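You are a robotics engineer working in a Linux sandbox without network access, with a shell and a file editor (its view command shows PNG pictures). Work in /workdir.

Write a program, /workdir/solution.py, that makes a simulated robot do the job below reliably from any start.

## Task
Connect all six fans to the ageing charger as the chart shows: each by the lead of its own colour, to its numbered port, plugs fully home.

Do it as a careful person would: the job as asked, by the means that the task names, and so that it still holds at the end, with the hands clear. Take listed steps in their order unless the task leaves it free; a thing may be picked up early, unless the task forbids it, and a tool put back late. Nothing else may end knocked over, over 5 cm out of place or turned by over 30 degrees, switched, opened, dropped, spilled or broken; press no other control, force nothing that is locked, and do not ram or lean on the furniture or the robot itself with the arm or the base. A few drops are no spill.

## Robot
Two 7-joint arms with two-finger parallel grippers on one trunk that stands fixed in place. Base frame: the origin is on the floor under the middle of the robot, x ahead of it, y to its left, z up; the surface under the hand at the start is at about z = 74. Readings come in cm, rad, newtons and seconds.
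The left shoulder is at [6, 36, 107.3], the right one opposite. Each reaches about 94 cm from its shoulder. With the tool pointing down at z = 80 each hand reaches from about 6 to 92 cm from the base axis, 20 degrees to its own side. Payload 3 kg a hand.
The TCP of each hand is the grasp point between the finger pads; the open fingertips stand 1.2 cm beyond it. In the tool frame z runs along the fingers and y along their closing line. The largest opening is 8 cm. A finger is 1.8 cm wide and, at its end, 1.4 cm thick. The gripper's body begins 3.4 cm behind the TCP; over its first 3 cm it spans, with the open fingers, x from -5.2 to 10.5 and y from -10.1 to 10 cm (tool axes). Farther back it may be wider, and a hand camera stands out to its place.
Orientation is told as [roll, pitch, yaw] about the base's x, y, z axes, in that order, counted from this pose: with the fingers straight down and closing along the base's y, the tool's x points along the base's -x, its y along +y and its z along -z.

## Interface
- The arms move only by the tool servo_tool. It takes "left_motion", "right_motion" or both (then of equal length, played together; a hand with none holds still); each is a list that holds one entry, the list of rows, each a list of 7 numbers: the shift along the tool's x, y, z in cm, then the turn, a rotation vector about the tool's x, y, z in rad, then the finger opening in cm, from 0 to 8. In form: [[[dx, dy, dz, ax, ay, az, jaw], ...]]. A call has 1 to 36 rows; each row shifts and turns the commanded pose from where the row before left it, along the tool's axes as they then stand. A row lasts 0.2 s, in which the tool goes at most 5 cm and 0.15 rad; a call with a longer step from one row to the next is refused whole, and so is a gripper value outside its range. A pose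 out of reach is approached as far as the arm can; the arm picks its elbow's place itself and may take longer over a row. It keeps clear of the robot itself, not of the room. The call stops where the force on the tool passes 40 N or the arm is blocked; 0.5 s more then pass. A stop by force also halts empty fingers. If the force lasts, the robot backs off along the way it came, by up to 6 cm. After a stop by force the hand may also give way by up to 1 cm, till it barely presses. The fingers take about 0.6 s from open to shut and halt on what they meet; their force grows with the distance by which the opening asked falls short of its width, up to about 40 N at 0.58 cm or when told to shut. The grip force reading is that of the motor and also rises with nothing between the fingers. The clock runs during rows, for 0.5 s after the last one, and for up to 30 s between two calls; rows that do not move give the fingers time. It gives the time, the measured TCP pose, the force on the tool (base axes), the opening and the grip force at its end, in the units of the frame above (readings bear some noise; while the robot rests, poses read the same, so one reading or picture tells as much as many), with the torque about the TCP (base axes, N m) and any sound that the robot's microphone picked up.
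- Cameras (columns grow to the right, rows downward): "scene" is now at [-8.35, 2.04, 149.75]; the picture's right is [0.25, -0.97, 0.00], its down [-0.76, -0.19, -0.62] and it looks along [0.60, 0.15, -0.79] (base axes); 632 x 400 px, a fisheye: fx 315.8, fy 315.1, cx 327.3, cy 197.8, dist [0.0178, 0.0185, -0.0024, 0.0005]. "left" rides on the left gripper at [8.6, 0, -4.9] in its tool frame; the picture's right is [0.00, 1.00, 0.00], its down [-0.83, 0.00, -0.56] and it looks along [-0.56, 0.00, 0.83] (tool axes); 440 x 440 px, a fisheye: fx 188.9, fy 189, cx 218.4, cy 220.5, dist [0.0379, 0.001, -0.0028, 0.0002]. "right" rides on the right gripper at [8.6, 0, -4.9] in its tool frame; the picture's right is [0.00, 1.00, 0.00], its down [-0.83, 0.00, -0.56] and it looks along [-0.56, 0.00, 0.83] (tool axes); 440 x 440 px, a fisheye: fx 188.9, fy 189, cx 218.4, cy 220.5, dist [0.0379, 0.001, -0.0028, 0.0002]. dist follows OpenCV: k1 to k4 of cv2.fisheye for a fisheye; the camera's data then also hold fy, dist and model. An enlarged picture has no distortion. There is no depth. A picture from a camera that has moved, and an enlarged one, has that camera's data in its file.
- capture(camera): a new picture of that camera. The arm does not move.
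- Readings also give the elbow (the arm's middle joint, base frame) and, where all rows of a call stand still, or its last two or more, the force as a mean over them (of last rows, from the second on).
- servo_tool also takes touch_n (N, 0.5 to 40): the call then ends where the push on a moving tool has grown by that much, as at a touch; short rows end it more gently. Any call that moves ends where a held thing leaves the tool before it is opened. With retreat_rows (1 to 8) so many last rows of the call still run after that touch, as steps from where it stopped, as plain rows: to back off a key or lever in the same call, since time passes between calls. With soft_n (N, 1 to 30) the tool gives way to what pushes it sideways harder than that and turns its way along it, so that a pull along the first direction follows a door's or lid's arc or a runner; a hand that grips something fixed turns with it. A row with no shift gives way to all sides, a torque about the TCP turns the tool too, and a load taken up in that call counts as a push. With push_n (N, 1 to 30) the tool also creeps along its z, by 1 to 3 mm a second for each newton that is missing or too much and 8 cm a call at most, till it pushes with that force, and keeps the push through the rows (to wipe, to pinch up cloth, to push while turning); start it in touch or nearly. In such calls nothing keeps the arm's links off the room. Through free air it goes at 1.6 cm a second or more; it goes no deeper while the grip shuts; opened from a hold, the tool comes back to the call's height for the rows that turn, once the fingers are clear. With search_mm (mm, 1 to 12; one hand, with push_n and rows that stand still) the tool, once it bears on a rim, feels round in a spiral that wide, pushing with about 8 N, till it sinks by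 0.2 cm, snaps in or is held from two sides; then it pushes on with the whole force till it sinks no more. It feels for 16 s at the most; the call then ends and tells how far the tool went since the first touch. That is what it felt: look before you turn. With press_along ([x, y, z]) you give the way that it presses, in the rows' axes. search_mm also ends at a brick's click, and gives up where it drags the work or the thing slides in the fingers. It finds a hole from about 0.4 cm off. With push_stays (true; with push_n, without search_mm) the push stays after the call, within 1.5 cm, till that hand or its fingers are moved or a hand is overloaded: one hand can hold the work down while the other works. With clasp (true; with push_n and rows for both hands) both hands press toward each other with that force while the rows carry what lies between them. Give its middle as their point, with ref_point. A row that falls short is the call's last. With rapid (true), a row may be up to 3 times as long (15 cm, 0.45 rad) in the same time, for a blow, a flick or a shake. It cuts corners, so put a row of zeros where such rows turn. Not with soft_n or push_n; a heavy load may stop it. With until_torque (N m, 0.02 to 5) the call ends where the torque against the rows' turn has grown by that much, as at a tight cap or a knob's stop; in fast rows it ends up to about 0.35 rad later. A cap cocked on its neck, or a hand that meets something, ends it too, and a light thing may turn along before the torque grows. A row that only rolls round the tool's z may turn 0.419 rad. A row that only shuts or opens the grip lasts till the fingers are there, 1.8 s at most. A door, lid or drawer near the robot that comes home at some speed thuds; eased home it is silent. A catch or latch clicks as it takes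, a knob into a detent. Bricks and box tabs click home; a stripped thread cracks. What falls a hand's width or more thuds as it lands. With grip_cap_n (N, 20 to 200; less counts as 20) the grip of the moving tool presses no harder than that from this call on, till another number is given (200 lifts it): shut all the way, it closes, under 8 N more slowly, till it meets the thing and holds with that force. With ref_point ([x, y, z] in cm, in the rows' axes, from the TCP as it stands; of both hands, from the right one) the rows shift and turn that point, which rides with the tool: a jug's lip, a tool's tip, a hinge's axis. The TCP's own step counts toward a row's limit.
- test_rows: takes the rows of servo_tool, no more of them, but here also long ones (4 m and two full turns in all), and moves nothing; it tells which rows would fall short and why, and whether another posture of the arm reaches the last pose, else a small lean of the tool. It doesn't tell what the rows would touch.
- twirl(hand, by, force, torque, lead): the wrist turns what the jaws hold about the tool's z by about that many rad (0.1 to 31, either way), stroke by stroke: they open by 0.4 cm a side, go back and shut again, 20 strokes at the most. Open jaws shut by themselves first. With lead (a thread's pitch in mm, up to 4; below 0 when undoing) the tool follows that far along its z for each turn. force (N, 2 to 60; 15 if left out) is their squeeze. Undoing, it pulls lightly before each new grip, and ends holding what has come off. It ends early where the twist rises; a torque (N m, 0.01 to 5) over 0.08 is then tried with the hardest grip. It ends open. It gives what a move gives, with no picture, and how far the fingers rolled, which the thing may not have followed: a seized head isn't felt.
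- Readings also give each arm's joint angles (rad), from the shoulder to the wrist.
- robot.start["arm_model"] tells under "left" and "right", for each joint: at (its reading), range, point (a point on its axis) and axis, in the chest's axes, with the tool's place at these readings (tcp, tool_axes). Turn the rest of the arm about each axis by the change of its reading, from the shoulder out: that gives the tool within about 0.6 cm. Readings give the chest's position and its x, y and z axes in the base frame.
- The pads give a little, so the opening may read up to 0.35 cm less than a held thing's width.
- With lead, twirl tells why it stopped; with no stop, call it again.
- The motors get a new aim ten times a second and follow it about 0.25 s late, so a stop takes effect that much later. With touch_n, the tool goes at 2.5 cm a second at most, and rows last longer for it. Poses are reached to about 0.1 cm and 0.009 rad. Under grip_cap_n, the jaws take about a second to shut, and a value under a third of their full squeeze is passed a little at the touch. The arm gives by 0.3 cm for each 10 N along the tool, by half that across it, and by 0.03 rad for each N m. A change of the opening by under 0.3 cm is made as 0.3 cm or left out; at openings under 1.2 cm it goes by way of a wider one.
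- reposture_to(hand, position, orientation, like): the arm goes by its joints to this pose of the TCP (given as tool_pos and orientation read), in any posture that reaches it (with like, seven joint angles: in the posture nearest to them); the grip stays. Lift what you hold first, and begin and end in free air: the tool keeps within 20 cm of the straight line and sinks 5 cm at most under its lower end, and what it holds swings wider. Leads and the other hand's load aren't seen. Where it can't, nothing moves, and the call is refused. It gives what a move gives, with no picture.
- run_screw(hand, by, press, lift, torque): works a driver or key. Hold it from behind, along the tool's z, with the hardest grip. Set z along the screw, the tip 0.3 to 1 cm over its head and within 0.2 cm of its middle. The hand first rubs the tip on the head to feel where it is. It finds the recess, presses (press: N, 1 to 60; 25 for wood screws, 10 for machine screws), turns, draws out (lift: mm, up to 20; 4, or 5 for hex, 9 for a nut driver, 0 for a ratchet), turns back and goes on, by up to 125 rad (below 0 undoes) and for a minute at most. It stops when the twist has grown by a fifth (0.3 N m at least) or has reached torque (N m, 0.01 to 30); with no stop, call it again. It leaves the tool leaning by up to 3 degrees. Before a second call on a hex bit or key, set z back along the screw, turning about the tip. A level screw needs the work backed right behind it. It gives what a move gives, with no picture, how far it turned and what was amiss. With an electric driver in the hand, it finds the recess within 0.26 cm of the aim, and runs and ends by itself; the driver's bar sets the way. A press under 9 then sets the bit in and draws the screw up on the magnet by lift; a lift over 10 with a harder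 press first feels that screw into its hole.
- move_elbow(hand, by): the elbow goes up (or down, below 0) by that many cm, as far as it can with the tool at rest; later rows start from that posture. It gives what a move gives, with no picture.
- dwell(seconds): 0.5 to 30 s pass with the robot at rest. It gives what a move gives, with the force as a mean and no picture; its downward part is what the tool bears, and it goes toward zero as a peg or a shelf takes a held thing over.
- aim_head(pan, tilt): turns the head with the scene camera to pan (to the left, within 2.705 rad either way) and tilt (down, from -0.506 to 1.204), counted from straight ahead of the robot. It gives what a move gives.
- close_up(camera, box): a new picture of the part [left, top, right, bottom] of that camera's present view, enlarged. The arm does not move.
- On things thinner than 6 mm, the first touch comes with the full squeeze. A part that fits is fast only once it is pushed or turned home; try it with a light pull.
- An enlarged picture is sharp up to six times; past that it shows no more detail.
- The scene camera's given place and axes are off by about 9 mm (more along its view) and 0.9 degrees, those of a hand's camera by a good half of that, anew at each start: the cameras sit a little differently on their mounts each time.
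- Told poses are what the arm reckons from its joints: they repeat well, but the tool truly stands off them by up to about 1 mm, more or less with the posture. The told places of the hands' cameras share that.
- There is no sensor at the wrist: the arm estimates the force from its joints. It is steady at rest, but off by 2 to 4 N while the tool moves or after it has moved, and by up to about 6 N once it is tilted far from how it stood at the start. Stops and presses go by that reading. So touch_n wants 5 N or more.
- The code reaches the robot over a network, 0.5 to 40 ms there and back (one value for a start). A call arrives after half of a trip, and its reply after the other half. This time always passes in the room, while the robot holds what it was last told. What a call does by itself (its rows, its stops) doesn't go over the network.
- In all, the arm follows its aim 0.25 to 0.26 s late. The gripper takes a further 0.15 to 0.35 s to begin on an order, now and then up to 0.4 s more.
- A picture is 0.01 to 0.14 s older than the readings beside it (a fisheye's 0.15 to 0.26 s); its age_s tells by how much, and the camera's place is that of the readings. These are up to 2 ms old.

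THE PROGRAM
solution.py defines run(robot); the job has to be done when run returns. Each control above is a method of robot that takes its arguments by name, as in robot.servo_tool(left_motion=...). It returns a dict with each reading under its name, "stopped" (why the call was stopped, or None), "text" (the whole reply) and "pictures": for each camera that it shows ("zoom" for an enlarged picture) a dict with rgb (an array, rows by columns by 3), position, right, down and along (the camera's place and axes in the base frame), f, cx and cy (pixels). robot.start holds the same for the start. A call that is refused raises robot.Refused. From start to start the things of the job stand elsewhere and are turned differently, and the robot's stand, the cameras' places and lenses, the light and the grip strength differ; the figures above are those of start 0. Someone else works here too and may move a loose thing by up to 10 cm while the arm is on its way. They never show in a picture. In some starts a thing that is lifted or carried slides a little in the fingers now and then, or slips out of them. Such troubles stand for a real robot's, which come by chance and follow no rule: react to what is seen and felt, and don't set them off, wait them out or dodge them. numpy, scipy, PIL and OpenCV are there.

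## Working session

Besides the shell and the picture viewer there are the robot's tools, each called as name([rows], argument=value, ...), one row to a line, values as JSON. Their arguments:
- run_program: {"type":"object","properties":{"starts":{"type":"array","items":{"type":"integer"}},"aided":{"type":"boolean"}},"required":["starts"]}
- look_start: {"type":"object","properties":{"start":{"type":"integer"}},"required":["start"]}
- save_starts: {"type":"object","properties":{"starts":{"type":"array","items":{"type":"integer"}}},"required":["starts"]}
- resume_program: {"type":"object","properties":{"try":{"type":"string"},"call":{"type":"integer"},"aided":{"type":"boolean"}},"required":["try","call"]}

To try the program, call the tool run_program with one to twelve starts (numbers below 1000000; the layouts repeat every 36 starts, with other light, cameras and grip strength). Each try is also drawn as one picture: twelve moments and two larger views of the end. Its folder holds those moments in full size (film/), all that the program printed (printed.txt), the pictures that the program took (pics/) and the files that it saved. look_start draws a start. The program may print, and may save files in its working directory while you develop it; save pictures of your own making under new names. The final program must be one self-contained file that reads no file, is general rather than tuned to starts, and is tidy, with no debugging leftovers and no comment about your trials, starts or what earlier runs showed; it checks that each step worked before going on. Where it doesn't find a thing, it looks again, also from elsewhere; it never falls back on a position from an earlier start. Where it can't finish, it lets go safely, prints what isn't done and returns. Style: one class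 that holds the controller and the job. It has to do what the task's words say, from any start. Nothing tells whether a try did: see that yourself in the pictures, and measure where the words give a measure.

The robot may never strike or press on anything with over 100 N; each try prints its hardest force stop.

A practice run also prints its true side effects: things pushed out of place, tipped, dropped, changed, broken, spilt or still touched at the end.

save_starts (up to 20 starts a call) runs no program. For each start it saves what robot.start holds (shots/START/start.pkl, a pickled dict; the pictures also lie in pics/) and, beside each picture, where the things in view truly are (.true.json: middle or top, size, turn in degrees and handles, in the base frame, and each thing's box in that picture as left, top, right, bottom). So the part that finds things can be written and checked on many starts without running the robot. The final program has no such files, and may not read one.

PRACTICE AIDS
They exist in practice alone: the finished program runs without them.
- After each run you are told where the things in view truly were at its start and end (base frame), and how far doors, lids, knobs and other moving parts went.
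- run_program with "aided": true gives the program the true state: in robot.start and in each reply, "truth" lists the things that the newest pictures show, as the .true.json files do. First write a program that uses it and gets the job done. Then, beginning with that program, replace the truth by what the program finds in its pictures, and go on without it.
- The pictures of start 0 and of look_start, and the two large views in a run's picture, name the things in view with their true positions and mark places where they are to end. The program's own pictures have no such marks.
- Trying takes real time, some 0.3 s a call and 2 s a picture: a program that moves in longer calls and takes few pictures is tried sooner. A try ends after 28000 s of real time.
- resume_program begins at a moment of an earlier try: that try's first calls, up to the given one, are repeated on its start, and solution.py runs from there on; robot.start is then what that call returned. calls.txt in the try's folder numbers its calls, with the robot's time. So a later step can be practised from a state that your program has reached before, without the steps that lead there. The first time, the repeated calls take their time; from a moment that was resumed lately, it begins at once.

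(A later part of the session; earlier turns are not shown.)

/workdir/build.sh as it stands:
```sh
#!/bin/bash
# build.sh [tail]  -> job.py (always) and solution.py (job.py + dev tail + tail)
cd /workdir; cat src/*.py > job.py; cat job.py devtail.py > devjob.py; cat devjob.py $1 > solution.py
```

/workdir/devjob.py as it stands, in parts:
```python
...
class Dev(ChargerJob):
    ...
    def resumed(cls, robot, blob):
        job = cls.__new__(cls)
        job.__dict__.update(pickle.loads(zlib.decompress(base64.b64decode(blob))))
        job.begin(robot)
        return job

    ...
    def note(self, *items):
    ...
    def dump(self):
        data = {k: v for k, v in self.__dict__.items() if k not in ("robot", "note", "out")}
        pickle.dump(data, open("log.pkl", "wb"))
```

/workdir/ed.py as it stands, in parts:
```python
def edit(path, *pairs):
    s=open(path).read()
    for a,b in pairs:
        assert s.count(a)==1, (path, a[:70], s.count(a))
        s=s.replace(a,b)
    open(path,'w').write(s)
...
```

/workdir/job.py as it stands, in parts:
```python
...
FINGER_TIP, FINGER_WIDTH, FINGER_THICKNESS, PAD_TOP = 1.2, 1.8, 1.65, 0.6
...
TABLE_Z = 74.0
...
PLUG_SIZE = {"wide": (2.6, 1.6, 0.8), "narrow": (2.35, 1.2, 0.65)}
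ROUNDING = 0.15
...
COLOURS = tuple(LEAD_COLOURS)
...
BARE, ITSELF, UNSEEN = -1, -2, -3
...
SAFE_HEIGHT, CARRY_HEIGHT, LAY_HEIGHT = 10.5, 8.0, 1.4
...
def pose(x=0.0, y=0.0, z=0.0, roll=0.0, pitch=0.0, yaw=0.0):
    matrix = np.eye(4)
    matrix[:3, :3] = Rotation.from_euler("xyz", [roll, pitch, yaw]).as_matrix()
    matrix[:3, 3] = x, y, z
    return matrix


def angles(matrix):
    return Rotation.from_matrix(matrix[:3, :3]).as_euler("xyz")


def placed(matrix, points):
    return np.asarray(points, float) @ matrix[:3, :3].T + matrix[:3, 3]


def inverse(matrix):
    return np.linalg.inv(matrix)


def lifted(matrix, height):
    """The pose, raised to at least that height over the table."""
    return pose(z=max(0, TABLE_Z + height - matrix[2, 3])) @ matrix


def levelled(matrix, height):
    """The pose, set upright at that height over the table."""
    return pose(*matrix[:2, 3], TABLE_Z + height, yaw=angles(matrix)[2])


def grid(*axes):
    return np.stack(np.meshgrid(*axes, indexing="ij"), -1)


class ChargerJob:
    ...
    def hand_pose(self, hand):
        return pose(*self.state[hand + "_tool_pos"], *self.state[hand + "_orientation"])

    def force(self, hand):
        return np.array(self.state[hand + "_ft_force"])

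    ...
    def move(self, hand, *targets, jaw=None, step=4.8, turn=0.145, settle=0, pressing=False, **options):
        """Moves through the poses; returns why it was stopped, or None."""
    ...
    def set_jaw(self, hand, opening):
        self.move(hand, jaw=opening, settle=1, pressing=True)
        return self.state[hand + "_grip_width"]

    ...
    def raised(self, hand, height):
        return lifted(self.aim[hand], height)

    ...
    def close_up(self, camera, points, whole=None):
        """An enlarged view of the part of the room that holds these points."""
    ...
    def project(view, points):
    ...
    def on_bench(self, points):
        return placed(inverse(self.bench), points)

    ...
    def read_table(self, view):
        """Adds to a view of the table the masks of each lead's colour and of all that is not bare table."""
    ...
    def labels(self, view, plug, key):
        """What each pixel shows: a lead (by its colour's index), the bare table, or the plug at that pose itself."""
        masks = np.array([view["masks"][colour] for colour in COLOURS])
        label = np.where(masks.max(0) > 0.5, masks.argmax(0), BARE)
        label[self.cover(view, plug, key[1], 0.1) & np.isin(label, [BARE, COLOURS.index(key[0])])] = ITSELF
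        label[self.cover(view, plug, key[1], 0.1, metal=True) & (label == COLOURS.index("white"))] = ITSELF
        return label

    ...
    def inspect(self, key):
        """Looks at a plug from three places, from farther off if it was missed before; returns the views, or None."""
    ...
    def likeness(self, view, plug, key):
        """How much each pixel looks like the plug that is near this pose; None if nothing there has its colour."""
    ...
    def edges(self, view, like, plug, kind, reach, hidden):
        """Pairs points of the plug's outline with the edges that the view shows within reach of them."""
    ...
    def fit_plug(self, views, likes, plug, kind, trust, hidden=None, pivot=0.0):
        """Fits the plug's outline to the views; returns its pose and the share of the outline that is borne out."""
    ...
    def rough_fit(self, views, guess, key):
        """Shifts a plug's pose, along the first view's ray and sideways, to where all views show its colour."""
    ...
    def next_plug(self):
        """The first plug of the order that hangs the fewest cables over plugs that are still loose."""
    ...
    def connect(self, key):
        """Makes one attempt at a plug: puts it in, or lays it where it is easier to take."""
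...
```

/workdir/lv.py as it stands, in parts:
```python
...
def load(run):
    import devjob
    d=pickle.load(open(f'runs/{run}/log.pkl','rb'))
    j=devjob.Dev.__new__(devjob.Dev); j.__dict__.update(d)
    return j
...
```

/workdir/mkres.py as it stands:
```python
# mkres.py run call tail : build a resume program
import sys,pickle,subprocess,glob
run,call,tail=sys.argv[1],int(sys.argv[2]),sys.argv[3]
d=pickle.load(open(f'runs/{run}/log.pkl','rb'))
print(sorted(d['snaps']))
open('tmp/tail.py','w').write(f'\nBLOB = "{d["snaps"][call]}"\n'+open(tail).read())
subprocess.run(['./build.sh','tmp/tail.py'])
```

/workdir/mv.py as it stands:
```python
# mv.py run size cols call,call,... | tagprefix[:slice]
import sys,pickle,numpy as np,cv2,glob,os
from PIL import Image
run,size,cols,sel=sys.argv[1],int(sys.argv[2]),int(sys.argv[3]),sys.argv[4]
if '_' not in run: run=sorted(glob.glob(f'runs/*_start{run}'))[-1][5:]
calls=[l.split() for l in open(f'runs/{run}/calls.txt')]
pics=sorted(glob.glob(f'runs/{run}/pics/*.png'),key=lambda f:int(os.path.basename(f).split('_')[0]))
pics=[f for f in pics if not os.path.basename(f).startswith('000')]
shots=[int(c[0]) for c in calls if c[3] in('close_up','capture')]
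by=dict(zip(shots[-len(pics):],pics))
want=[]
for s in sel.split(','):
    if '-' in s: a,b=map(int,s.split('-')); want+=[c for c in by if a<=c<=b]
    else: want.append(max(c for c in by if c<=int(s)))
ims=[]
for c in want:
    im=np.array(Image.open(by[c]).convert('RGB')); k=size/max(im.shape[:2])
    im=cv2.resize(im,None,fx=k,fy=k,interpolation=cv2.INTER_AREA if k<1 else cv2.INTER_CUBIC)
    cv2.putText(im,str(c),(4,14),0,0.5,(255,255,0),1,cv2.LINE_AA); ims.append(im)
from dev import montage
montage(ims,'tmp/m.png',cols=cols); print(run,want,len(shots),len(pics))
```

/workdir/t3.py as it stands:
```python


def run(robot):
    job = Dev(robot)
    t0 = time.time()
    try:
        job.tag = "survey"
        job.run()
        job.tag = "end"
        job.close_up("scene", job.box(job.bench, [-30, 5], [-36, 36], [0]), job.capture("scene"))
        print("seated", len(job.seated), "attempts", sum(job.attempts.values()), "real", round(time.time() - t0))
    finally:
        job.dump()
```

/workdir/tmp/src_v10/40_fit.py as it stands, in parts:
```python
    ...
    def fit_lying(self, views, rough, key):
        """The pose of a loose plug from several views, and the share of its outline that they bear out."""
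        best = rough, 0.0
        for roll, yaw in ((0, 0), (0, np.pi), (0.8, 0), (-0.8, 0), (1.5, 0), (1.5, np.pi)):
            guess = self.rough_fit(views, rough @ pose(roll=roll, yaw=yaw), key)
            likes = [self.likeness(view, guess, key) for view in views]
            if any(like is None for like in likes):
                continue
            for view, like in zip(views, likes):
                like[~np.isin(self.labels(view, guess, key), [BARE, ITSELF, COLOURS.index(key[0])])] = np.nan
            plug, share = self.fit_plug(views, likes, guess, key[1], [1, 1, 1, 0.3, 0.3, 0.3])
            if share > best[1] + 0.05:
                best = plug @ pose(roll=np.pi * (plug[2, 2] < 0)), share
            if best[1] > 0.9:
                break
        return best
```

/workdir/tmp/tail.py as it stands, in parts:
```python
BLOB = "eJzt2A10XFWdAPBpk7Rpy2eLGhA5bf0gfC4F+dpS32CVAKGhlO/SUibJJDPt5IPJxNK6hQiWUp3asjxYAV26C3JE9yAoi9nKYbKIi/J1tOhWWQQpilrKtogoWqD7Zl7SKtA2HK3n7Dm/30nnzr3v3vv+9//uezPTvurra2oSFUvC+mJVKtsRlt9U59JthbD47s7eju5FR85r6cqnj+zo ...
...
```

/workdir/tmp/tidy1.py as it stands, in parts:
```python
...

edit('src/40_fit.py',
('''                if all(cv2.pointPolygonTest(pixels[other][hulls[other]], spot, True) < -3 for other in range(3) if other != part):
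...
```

```bash
cd /workdir && python3 mv.py 061_start406 440 4 314,331,453,455,457,459,703,705,707,709; cp tmp/m.png tmp/m1.png; python3 mv.py 061_start442 400 4 802,804,806,808,814,816,818,820,845,847,849,851
```

```text
061_start406 [314, 331, 453, 455, 457, 459, 701, 704, 706, 708] 251 251
061_start442 [802, 804, 806, 808, 814, 816, 818, 820, 845, 847, 849, 851] 261 261
```

View /workdir/tmp/m1.png

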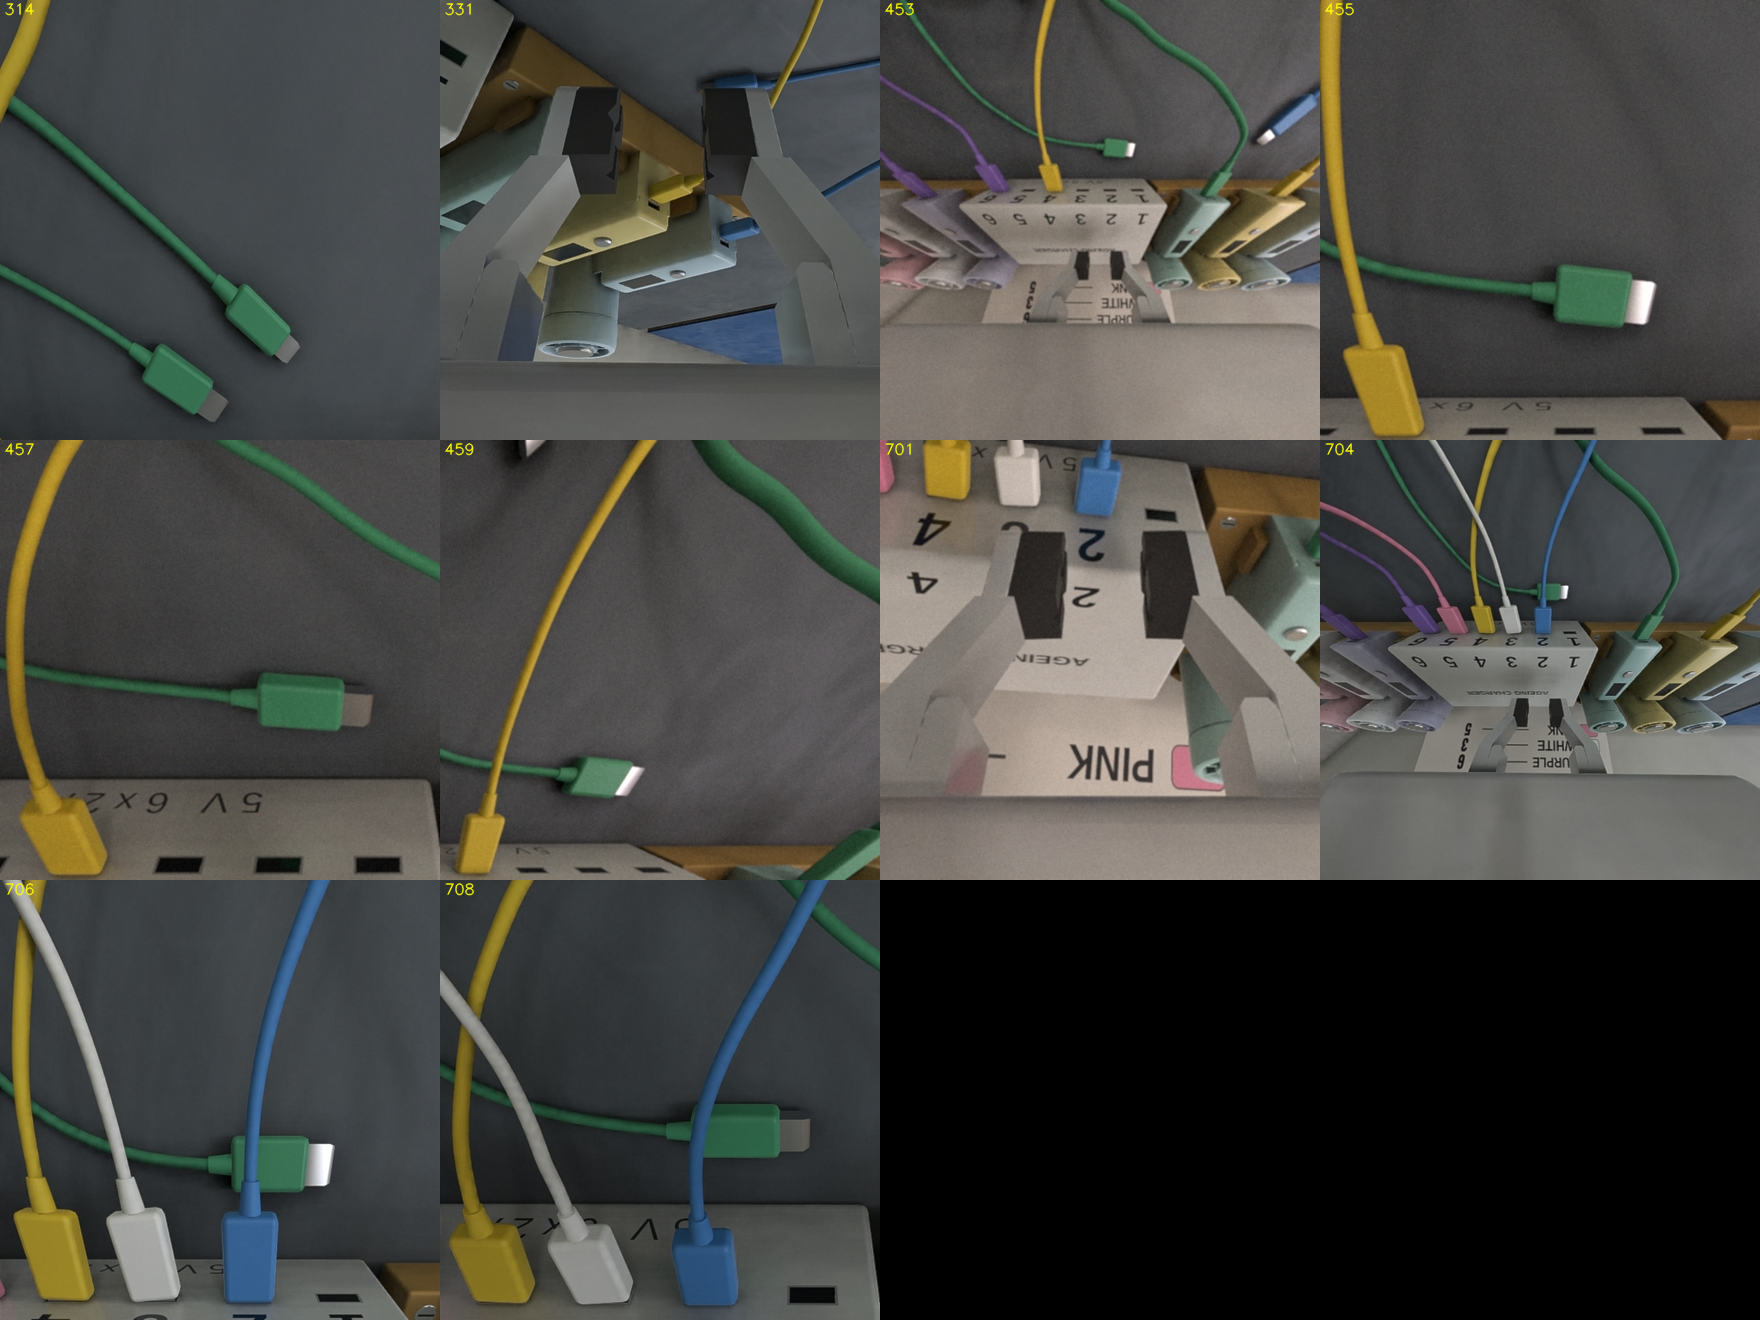

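View /workdir/tmp/m.png

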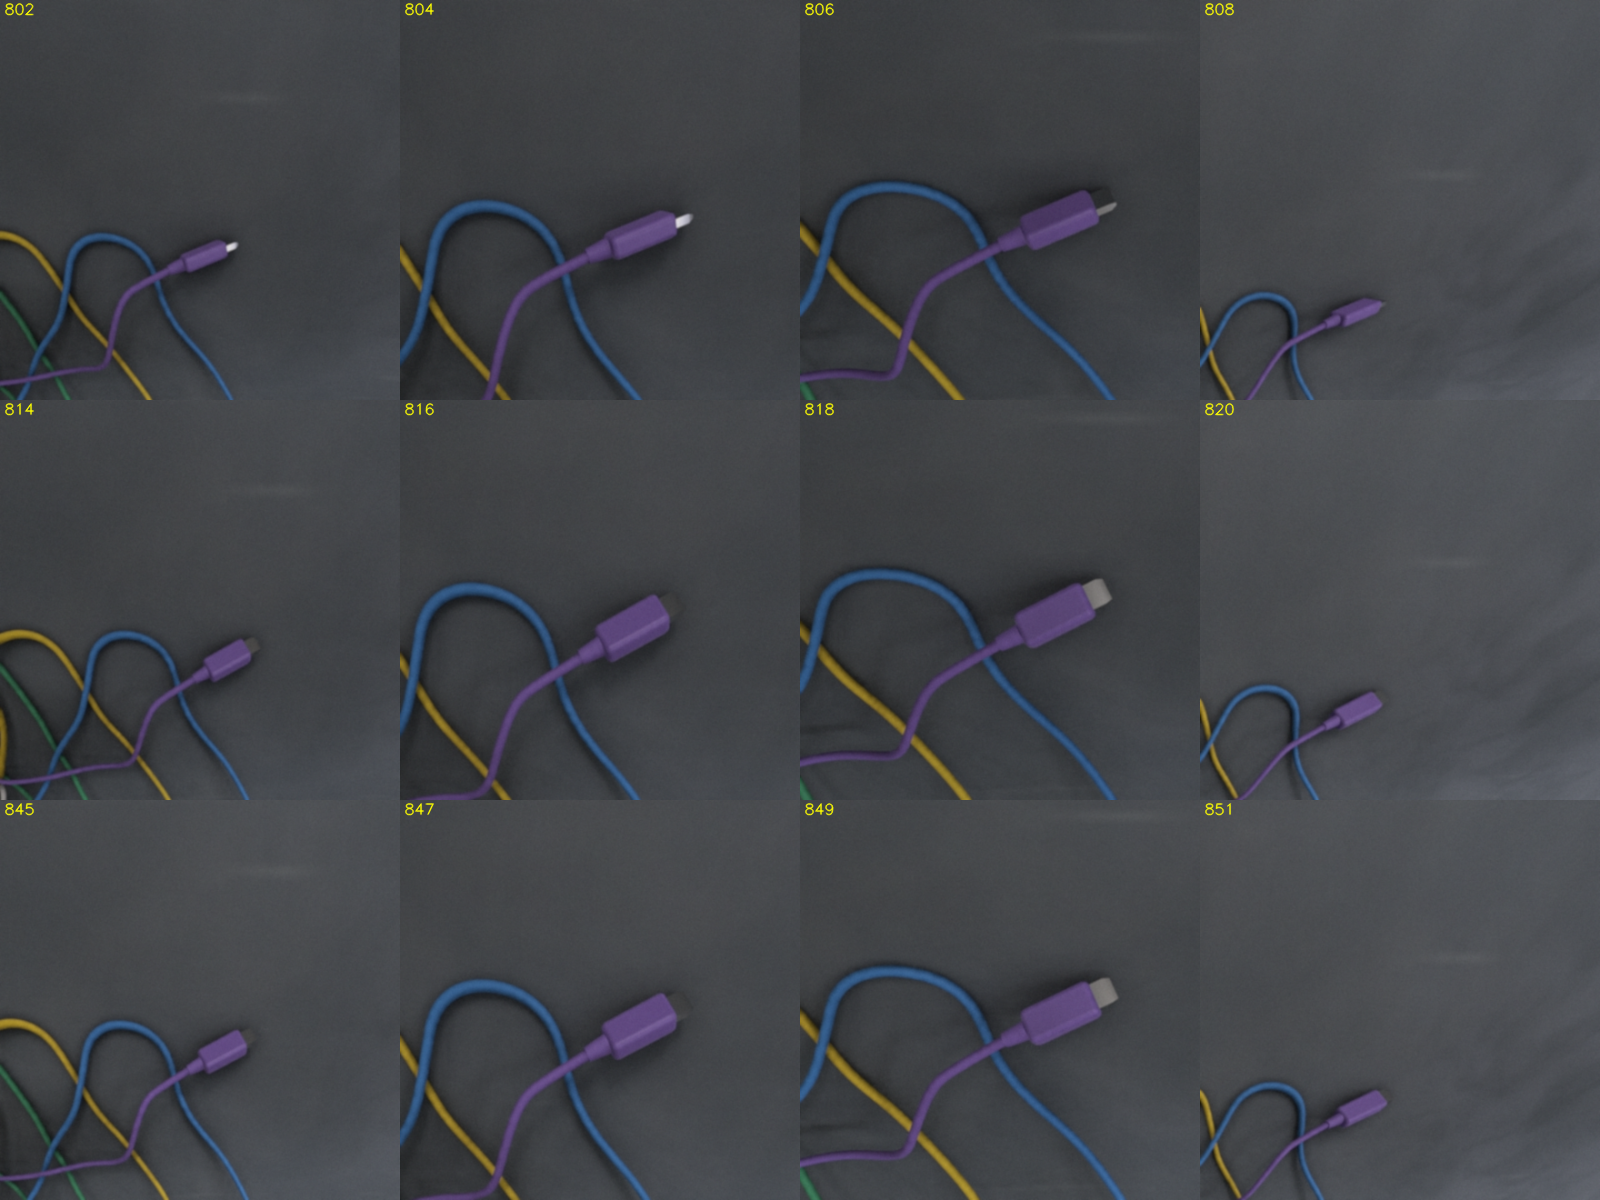

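```bash
cd /workdir && cat > t14.py <<'EOF'


def run(robot):
    job = Dev.resumed(robot, BLOB)
    key = job.next_plug()
    plain = job.set_jaw

    def watched(hand, opening):
        box = job.box(job.plugs[key], [-4, 2], [-2.5, 2.5], [0])
        job.close_up(hand, box)
        if opening == 0:
            for step in (1.65, 1.3):
                job.note("jaw", plain(hand, step))
                job.close_up(hand, box)
        width = plain(hand, opening)
        job.close_up(hand, box)
        return width
    job.set_jaw = watched
    job.plug_in = lambda *a: False
    try:
        job.note("=====", key) if 0 else None
        job.connect(key)
    finally:
        del job.set_jaw, job.plug_in
        job.dump()
EOF
python3 mkres.py 061_start442 812 t14.py >/dev/null
```

```text
(no output)
```

resume_program(try="runs/061_start442", call=812)

```text
start 442: the program ran to its end; ended at 1138 s after 25 calls; force stops 0; side effects: none; picture: runs/062_start442/film.png
truly, at the start (base frame, cm): blue charge lead middle [45.5, 21.7, 74.2]; blue wide plug middle [57.1, 13.9, 74.4], turned -116.0 degrees; blue narrow plug middle [58.8, 17.5, 74.4], turned -116.0 degrees; yellow charge lead middle [43.0, 8.3, 74.2]; yellow wide plug middle [56.7, 5.8, 74.4], turned -92.0 degrees; yellow narrow plug middle [56.8, 9.7, 74.4], turned -92.0 degrees; green charge lead middle [44.1, -1.9, 74.3]; green wide plug middle [58.2, -2.3, 74.4], turned -86.0 degrees; green narrow plug middle [57.3, 1.4, 74.4], turned -74.0 degrees; purple charge lead middle [45.0, -8.0, 74.2]; purple wide plug middle [58.2, -9.9, 74.4], turned -93.0 degrees; purple narrow plug middle [57.9, -13.7, 74.4], turned -101.0 degrees; white charge lead middle [44.2, -27.0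, 74.2]; white wide plug middle [55.1, -18.4, 74.4], turned -60.0 degrees; white narrow plug middle [57.1, -21.8, 74.4], turned -60.0 degrees; pink charge lead middle [45.5, -41.6, 74.2]
truly, at the end (base frame, cm): blue charge lead middle [49.6, 8.7, 76.0]; blue wide plug middle [61.7, -3.5, 78.0], turned -90.0 degrees; blue narrow plug middle [61.9, 20.4, 79.0], turned -90.0 degrees; yellow charge lead middle [49.7, 2.8, 75.8]; yellow wide plug middle [61.7, -9.4, 78.0], turned -95.0 degrees; yellow narrow plug middle [61.9, 13.5, 79.0], turned -90.0 degrees; green charge lead middle [49.0, 0.7, 75.7]; green wide plug middle [61.7, -0.5, 78.0], turned -90.0 degrees; green narrow plug middle [61.9, 6.5, 79.0], turned -90.0 degrees; purple charge lead middle [49.4, -3.3, 75.6]; purple wide plug middle [61.6, -15.5, 78.0], turned -90.0 degrees; purple narrow plug middle [41.7, 14.4, 74.9], turned 47.0 degrees; white charge lead middle [50.8, -14.3, 75.8]; white wide plug middle [61.7, -6.4, 78.0], turned -93.0 degrees; white narrow plug middle [61.9, -29.4, 79.0], turned -90.0 degrees; pink charge lead middle [49.9, -24.4, 75.6]
```

```bash
cd /workdir; cat runs/062_start442/notes.txt | cut -c1-200;  python3 mv.py 062_start442 400 4 813-850
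```

```text
1113 #820 inspect ('purple', 'narrow') right 0.948 [-21.533  22.303   0.941] [-0.065  0.235  1.992]
1113 #820 grip (np.float64(0.0), -0.8, np.float64(0.86), np.float64(2.04), np.True_, array([ 0.065,  0.   , -0.   ]))
1113 #820 entry None
1121 #823 down [-0.079 -0.098 -0.014] [0.012 0.034 0.054]
1122 #825 jaw 1.6
1124 #827 jaw 1.3
1129 #830 took 0.65 [ 0.783  0.    -1.027]
1129 #830 unhook 0.0
1131 #831 lay [-21.306  21.796   1.398] 1.992
1135 #833 stopped stopped in row 8 ( touch 7
1138 #837 pads [0.    0.002]
062_start442 [814, 816, 818, 820, 824, 826, 828, 830, 837] 223 9
```

View /workdir/tmp/m.png

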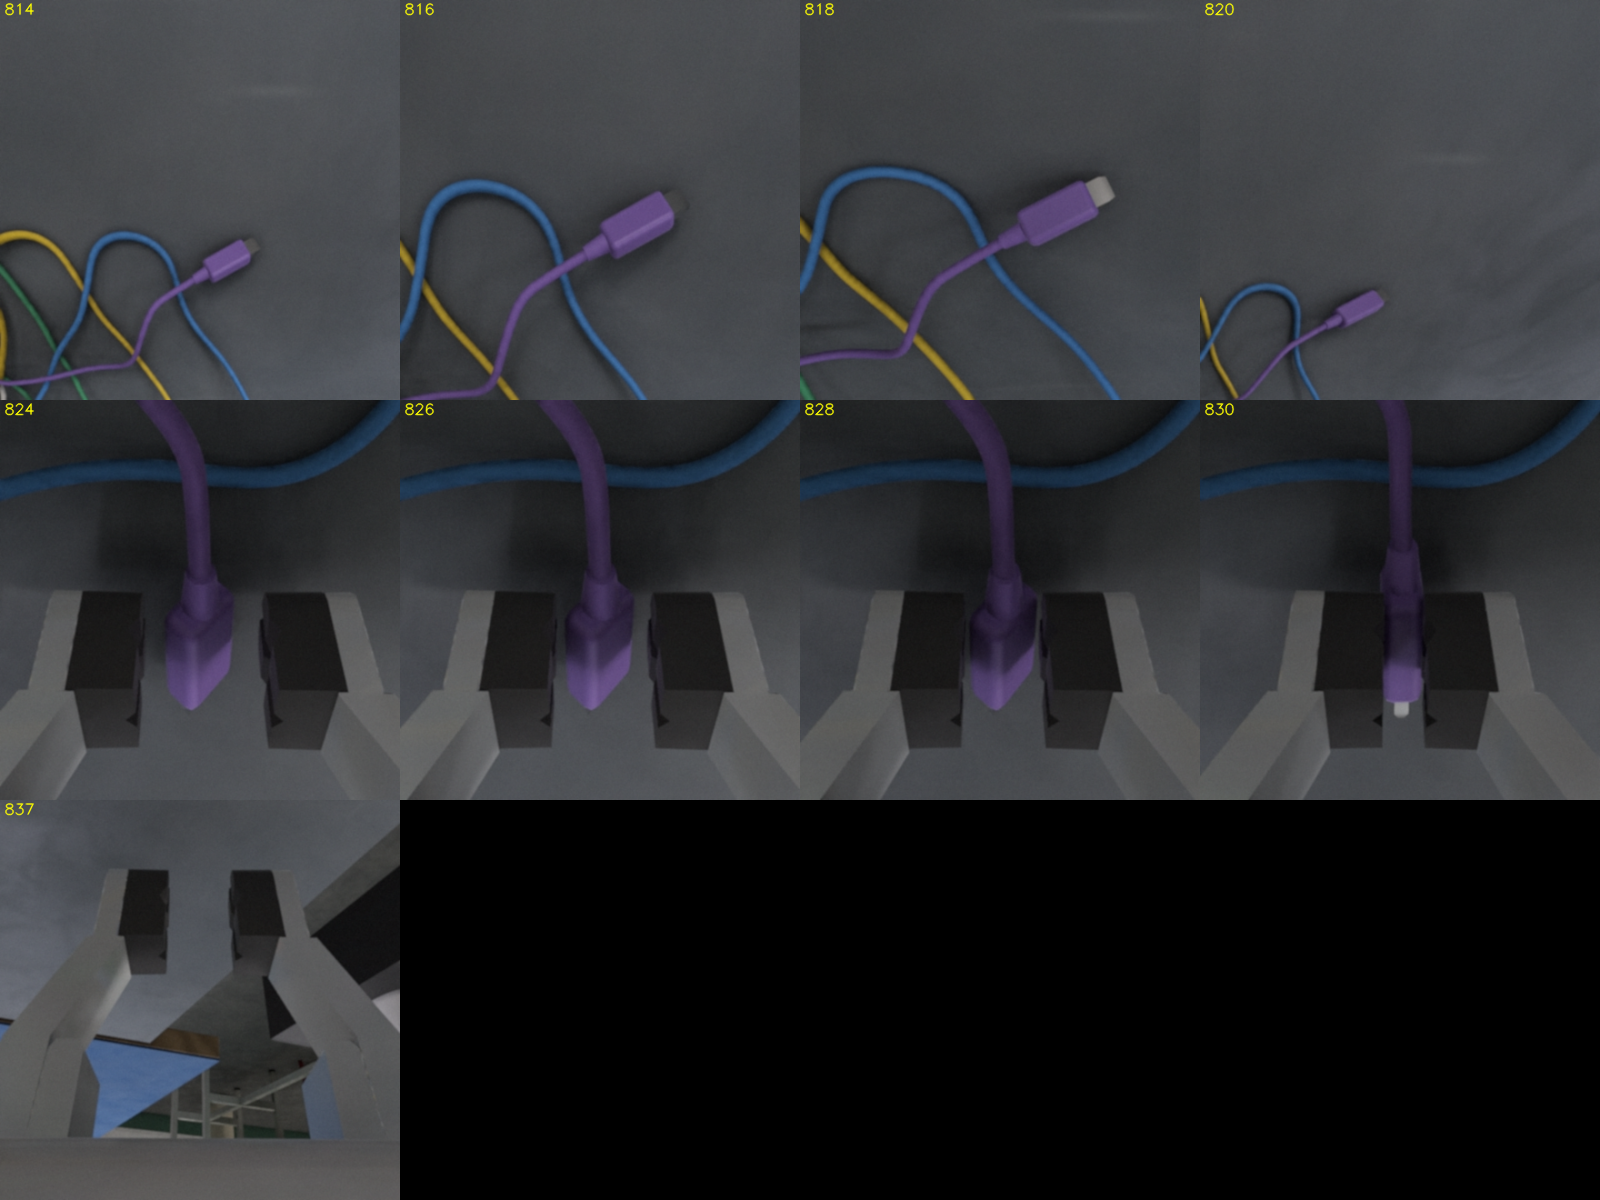

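```bash
cd /workdir && cat lv.py && cat > tmp/rollfit.py <<'EOF'
from lv import *; from devjob import *
import sys
def cases(run):
    j=load(run)
    for i,v in enumerate(j.log):
        if 'plug' in v and 'key' in v:
            yield j,i,v
def detail(j,views,plug,key):
    likes=[j.likeness(view,plug,key) for view in views]
    out=[]
    for view,like in zip(views,likes):
        like[~np.isin(j.labels(view, plug, key), [BARE, ITSELF, COLOURS.index(key[0])])] = np.nan
        p,n,px,c=j.edges(view,like,plug,key[1],0.08,None)
        g=((j.project(view,placed(plug,p))-px)*n).sum(1)
        out.append((round(float(np.sqrt((g**2).mean())),3),round(len(g)/c,2)))
    return out
for j,i,v in cases(sys.argv[1]):
    if v['call'] not in map(int,sys.argv[2:]): continue
    views=j.log[i-2:i+1]; key=v['key']; j.bench=v['bench']; j.seated=v['seated']
    for w in views: j.read_table(w)
    print(v['call'],key,angles(v['plug']),j.on_bench(v['plug'][:3,3]))
    rough=levelled(v['plug'],0.5)
    ray=views[0]['pose'][:3,3]-v['plug'][:3,3]; rough[:3,3]=v['plug'][:3,3]+ray/ray[2]*(74.5-v['plug'][2,3])
    for roll in (0,0.8,-0.8,1.5):
        guess=j.rough_fit(views,rough@pose(roll=roll),key)
        likes=[j.likeness(view,guess,key) for view in views]
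        for view, like in zip(views, likes):
            like[~np.isin(j.labels(view, guess, key), [BARE, ITSELF, COLOURS.index(key[0])])] = np.nan
        plug,share=j.fit_plug(views,likes,guess,key[1],[1,1,1,.3,.3,.3])
        print('  ',roll,round(share,3),angles(plug),j.on_bench(plug[:3,3]),detail(j,views,plug,key))
EOF
export PYTHONPATH=$PYTHONPATH:.; ./build.sh t3.py; python3 tmp/rollfit.py 061_start442 820 851 882; python3 tmp/rollfit.py 062_start442 820
```

```text
import pickle,glob,numpy as np,importlib,sys
from dev import montage
def load(run):
    import devjob
    d=pickle.load(open(f'runs/{run}/log.pkl','rb'))
    j=devjob.Dev.__new__(devjob.Dev); j.__dict__.update(d)
    return j
def views(j,tag,cam=None): return [v for v in j.log if v['tag'].startswith(tag) and cam in (None,v['camera'])]
import json,cv2
def truth(s):
    th={}
    for f in glob.glob(f'shots/{s}/pics/*.true.json'):
        for t in json.load(open(f))['things']: th[t['name']]=t
    return th
def draw(j,v,plug,kind,like=None):
    im=v['rgb'].copy() if like is None else np.dstack([(np.clip(like,0,1)*255).astype(np.uint8)]*3).copy()
    from devjob import placed
    pts,n=j.outline(v,plug,kind)
    for p in j.project(v,placed(plug,pts)): cv2.circle(im,(int(round(p[0]*16)),int(round(p[1]*16))),12,(255,0,0),-1,cv2.LINE_AA,4)
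    return im
820 ('purple', 'narrow') [-0.349  0.246  1.987] [-21.521  22.287   0.91 ]
   0 0.943 [-0.06   0.239  1.989] [-21.535  22.288   0.94 ] [(0.019, 1.0), (0.007, 1.0), (0.022, 0.97)]
   0.8 0.935 [-0.044  0.242  1.988] [-21.535  22.29    0.938] [(0.019, 1.0), (0.007, 1.0), (0.023, 0.97)]
   -0.8 1.0 [-0.785  0.229  1.997] [-21.538  22.284   0.945] [(0.006, 1.0), (0.006, 1.0), (0.009, 1.0)]
   1.5 1.0 [2.34  0.227 1.998] [-21.538  22.283   0.946] [(0.006, 1.0), (0.006, 1.0), (0.009, 1.0)]
851 ('purple', 'narrow') [-0.103  0.216  1.978] [-21.527  22.173   0.95 ]
   0 0.944 [-0.096  0.213  1.979] [-21.529  22.174   0.953] [(0.019, 1.0), (0.01, 1.0), (0.017, 0.93)]
   0.8 0.943 [-0.084  0.216  1.978] [-21.526  22.174   0.949] [(0.02, 1.0), (0.01, 1.0), (0.017, 0.93)]
   -0.8 1.0 [-0.83   0.222  1.979] [-21.525  22.171   0.942] [(0.006, 1.0), (0.011, 1.0), (0.012, 1.0)]
   1.5 1.0 [2.305 0.223 1.979] [-21.525  22.171   0.943] [(0.006, 1.0), (0.011, 1.0), (0.012, 1.0)]
882 ('purple', 'narrow') [-0.077  0.203  1.962] [-21.312  22.271   0.913]
   0 0.943 [-0.077  0.202  1.962] [-21.313  22.272   0.914] [(0.02, 1.0), (0.008, 1.0), (0.022, 0.99)]
   0.8 0.943 [-0.064  0.205  1.961] [-21.314  22.274   0.914] [(0.02, 1.0), (0.008, 1.0), (0.024, 0.99)]
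   -0.8 1.0 [-0.792  0.195  1.968] [-21.315  22.267   0.919] [(0.006, 1.0), (0.006, 1.0), (0.01, 1.0)]
   1.5 1.0 [2.34  0.194 1.97 ] [-21.316  22.268   0.919] [(0.007, 1.0), (0.006, 1.0), (0.01, 1.0)]
820 ('purple', 'narrow') [-0.065  0.235  1.992] [-21.533  22.303   0.941]
   0 0.943 [-0.063  0.237  1.991] [-21.533  22.303   0.941] [(0.021, 1.0), (0.009, 1.0), (0.021, 0.96)]
   0.8 0.944 [-0.053  0.241  1.989] [-21.533  22.303   0.942] [(0.021, 1.0), (0.008, 1.0), (0.019, 0.96)]
   -0.8 1.0 [-0.783  0.232  1.996] [-21.534  22.297   0.946] [(0.006, 1.0), (0.007, 1.0), (0.012, 1.0)]
   1.5 1.0 [2.346 0.23  1.997] [-21.533  22.296   0.945] [(0.006, 1.0), (0.007, 1.0), (0.011, 1.0)]
```

```bash
cd /workdir && cat > tmp/e1.py <<'EOF'
from ed import *
edit('src/40_fit.py',
 ("if share > best[1] + 0.05:", "if share > best[1] + 0.03:"),
 ("            if best[1] > 0.9:\n", "            if best[1] > (0.9 if best[0][2, 3] < TABLE_Z + PLUG_SIZE[key[1]][2] / 2 + 0.12 else 0.98):\n"))
EOF
PYTHONPATH=$PYTHONPATH:. python3 tmp/e1.py; cat > t12.py <<'EOF'


def scoop(self, hand, key, side, reach, play, lean, push):
    plug, (length, width, height) = self.plugs[key], PLUG_SIZE[key[1]]
    level = levelled(plug @ pose(x=-0.2), 0)
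    corners = placed(inverse(level) @ plug, grid([-0.2], np.array([-1, 1]) * (width / 2 - ROUNDING), np.array([-1, 1]) * (height / 2 - ROUNDING)).reshape(-1, 3))
    corner = corners[(corners[:, 2] - 0.5 * side * corners[:, 1]).argmax()] + [0, 0, ROUNDING]
    self.note("corner", corner)
    touch = level @ pose(0, *corner[1:], roll=-side * lean) @ pose(0, -side * (reach + (width + play) / 2), FINGER_TIP)
    over = pose(z=0.4) @ touch
    self.set_jaw(hand, 3.5)
    self.move(hand, lifted(over, SAFE_HEIGHT), pose(z=3) @ over, pose(z=1) @ over, over, jaw=width + play, settle=3)
    lag = pose(*(over - self.hand_pose(hand))[:3, 3])
    self.move(hand, pose(z=-1.2) @ lag @ over, step=0.2, touch_n=6, settle=1, pressing=True)
    self.note("touch", (inverse(touch) @ self.hand_pose(hand))[:3, 3], self.force(hand), self.state[hand + "_grip_width"])
    self.close_up(hand, self.box(plug, [-3, 2], [-3, 3], [0]))
    for part in range(11):
        self.aim[hand] = self.hand_pose(hand)
        self.move(hand, pose(*level[:3, 1] * 0.45 * side) @ self.aim[hand], step=0.1, push_n=push, settle=1, pressing=True)
        edge = (inverse(level) @ self.hand_pose(hand) @ pose(0, side * (width + play) / 2, -FINGER_TIP))[:3, 3]
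        self.note("rolled", edge, self.force(hand), self.state[hand + "_grip_width"])
        self.close_up(hand, self.box(plug @ pose(y=0), [-3, 2], [-3, 3], [0]))
        if edge[2] < 0.35:
            break
    self.aim[hand] = self.hand_pose(hand)
    self.move(hand, pose(z=1.5) @ self.aim[hand], self.raised(hand, SAFE_HEIGHT), step=2.5)


def run(robot):
    job = Dev.resumed(robot, BLOB)
    job.posture = {"left": [0.269, -0.077, 0.087, 2.147, 0.007, 1.07, 0.353], "right": [0.045, -0.096, 0.054, 2.204, 0.005, 1.035, 0.098]}
    key = job.next_plug()
    try:
        for how in HOW + (None,):
            job.note("=====", key)
            if job.inspect(key) is None or how is None or abs(angles(job.plugs[key])[0]) < 0.3:
                break
            job.note("how", how)
            scoop(job, job.active, key, *how)
    finally:
        job.dump()


HOW = ((-1, 0.4, 0.8, 0.12, 8), (-1, 0.4, 0.8, 0.12, 8), (1, 0.4, 0.8, 0.12, 8))
EOF
python3 mkres.py 061_start442 812 t12.py >/dev/null
```

```text
(no output)
```

resume_program(try="runs/061_start442", call=812)

```text
start 442: the program ran to its end; ended at 1139 s after 27 calls; force stops 0; side effects: none; picture: runs/063_start442/film.png
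truly, at the start (base frame, cm): blue charge lead middle [45.5, 21.7, 74.2]; blue wide plug middle [57.1, 13.9, 74.4], turned -116.0 degrees; blue narrow plug middle [58.8, 17.5, 74.4], turned -116.0 degrees; yellow charge lead middle [43.0, 8.3, 74.2]; yellow wide plug middle [56.7, 5.8, 74.4], turned -92.0 degrees; yellow narrow plug middle [56.8, 9.7, 74.4], turned -92.0 degrees; green charge lead middle [44.1, -1.9, 74.3]; green wide plug middle [58.2, -2.3, 74.4], turned -86.0 degrees; green narrow plug middle [57.3, 1.4, 74.4], turned -74.0 degrees; purple charge lead middle [45.0, -8.0, 74.2]; purple wide plug middle [58.2, -9.9, 74.4], turned -93.0 degrees; purple narrow plug middle [57.9, -13.7, 74.4], turned -101.0 degrees; white charge lead middle [44.2, -27.0, 74.2]; white wide plug middle [55.1, -18.4, 74.4], turned -60.0 degrees; white narrow plug middle [57.1, -21.8, 74.4], turned -60.0 degrees; pink charge lead middle [45.5, -41.6, 74.2]
truly, at the end (base frame, cm): blue charge lead middle [49.6, 8.7, 76.0]; blue wide plug middle [61.7, -3.5, 78.0], turned -90.0 degrees; blue narrow plug middle [61.9, 20.4, 79.0], turned -90.0 degrees; yellow charge lead middle [49.8, 2.8, 75.8]; yellow wide plug middle [61.7, -9.4, 78.0], turned -95.0 degrees; yellow narrow plug middle [61.9, 13.5, 79.0], turned -90.0 degrees; green charge lead middle [49.0, 0.7, 75.6]; green wide plug middle [61.7, -0.5, 78.0], turned -90.0 degrees; green narrow plug middle [61.9, 6.5, 79.0], turned -90.0 degrees; purple charge lead middle [49.5, -3.4, 75.5]; purple wide plug middle [61.6, -15.5, 78.0], turned -90.0 degrees; purple narrow plug middle [41.4, 14.0, 74.8], turned 36.0 degrees; white charge lead middle [50.8, -14.4, 75.8]; white wide plug middle [61.7, -6.4, 78.0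], turned -93.0 degrees; white narrow plug middle [61.9, -29.4, 79.0], turned -90.0 degrees; pink charge lead middle [49.9, -24.4, 75.6]
```

```bash
cd /workdir && python3 mkres.py 045_start379 450 t12.py >/dev/null
```

```text
(no output)
```

resume_program(try="runs/045_start379", call=450)

```text
start 379: the program ran to its end; ended at 694 s after 97 calls; force stops 0; side effects: none; picture: runs/064_start379/film.png
truly, at the start (base frame, cm): blue charge lead middle [45.2, 13.5, 74.2]; blue wide plug middle [58.3, 8.8, 74.4], turned -101.0 degrees; blue narrow plug middle [59.1, 12.8, 74.4], turned -101.0 degrees; yellow charge lead middle [53.4, 13.4, 74.3]; yellow wide plug middle [67.0, 14.2, 74.4], turned -79.0 degrees; yellow narrow plug middle [66.2, 18.2, 74.4], turned -79.0 degrees; green charge lead middle [57.5, -0.3, 74.3]; green wide plug middle [69.7, 6.3, 74.4], turned -54.0 degrees; green narrow plug middle [67.3, 9.5, 74.4], turned -54.0 degrees; purple charge lead middle [52.4, -3.1, 74.3]; purple wide plug middle [66.2, -5.0, 74.4], turned -106.0 degrees; purple narrow plug middle [65.1, -9.0, 74.4], turned -105.0 degrees; white charge lead middle [48.2, -15.9, 74.3]; white wide plug middle [62.1, -13.0, 74.4], turned -88.0 degrees; white narrow plug middle [61.8, -16.9, 74.4], turned -90.0 degrees; pink charge lead middle [47.8, -19.5, 74.3]
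truly, at the end (base frame, cm): blue charge lead middle [59.5, 12.9, 76.1]; blue wide plug middle [71.7, 1.6, 77.9], turned -94.0 degrees; yellow charge lead middle [59.1, 13.9, 74.9]; yellow wide plug middle [68.9, 14.0, 74.4], turned -42.0 degrees; yellow narrow plug middle [71.9, 18.5, 79.0], turned -90.0 degrees; green charge lead middle [54.5, 10.3, 75.1]; green wide plug middle [63.6, 21.9, 74.8], turned -40.0 degrees; green narrow plug middle [63.7, 13.6, 74.9], turned -32.0 degrees; purple charge lead middle [59.6, -9.9, 75.7]; purple wide plug middle [71.7, -10.5, 78.0], turned -90.0 degrees; purple narrow plug middle [71.9, -17.5, 79.0], turned -90.0 degrees; white charge lead middle [59.7, -14.6, 75.9]; white wide plug middle [71.8, -1.5, 78.0], turned -90.0 degrees; white narrow plug middle [71.9, -24.6, 79.0], turned -89.0 degrees; pink charge lead middle [60.3, -30.3, 75.5]; pink wide plug middle [66.8, -43.3, 74.7], turned -146.0 degrees
```

```bash
cd /workdir && python3 mkres.py 045_start370 657 t12.py >/dev/null
```

```text
(no output)
```

resume_program(try="runs/045_start370", call=657)

```text
start 370: the program ran to its end; ended at 954 s after 66 calls; force stops 0; side effects: none; picture: runs/065_start370/film.png
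truly, at the start (base frame, cm): blue charge lead middle [45.5, 21.7, 74.2]; blue wide plug middle [57.1, 13.9, 74.4], turned -116.0 degrees; blue narrow plug middle [58.8, 17.5, 74.4], turned -116.0 degrees; yellow charge lead middle [43.0, 8.3, 74.2]; yellow wide plug middle [56.7, 5.8, 74.4], turned -92.0 degrees; yellow narrow plug middle [56.8, 9.7, 74.4], turned -92.0 degrees; green charge lead middle [44.1, -1.9, 74.3]; green wide plug middle [58.2, -2.3, 74.4], turned -86.0 degrees; green narrow plug middle [57.3, 1.4, 74.4], turned -74.0 degrees; purple charge lead middle [45.0, -8.0, 74.2]; purple wide plug middle [58.2, -9.9, 74.4], turned -93.0 degrees; purple narrow plug middle [57.9, -13.7, 74.4], turned -101.0 degrees; white charge lead middle [44.2, -27.0, 74.2]; white wide plug middle [55.1, -18.4, 74.4], turned -60.0 degrees; white narrow plug middle [57.1, -21.8, 74.4], turned -60.0 degrees; pink charge lead middle [45.5, -41.6, 74.2]
truly, at the end (base frame, cm): blue charge lead middle [49.5, 8.8, 76.1]; blue wide plug middle [61.7, -3.4, 78.0], turned -94.0 degrees; blue narrow plug middle [61.9, 20.5, 79.0], turned -90.0 degrees; yellow charge lead middle [49.6, 1.8, 75.8]; yellow wide plug middle [61.7, -9.6, 78.0], turned -87.0 degrees; yellow narrow plug middle [61.9, 13.5, 79.0], turned -90.0 degrees; green charge lead middle [50.1, -1.5, 75.7]; green wide plug middle [61.7, -0.5, 78.0], turned -90.0 degrees; green narrow plug middle [61.9, 6.5, 79.0], turned -90.0 degrees; purple charge lead middle [50.1, -14.0, 75.9]; purple wide plug middle [61.8, -15.5, 78.0], turned -90.0 degrees; purple narrow plug middle [61.7, -22.6, 79.0], turned -90.0 degrees; white charge lead middle [49.5, -18.6, 75.9]; white wide plug middle [61.8, -6.5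, 78.0], turned -90.0 degrees; pink charge lead middle [48.8, -21.9, 76.2]; pink wide plug middle [61.7, -12.5, 78.0], turned -90.0 degrees
```

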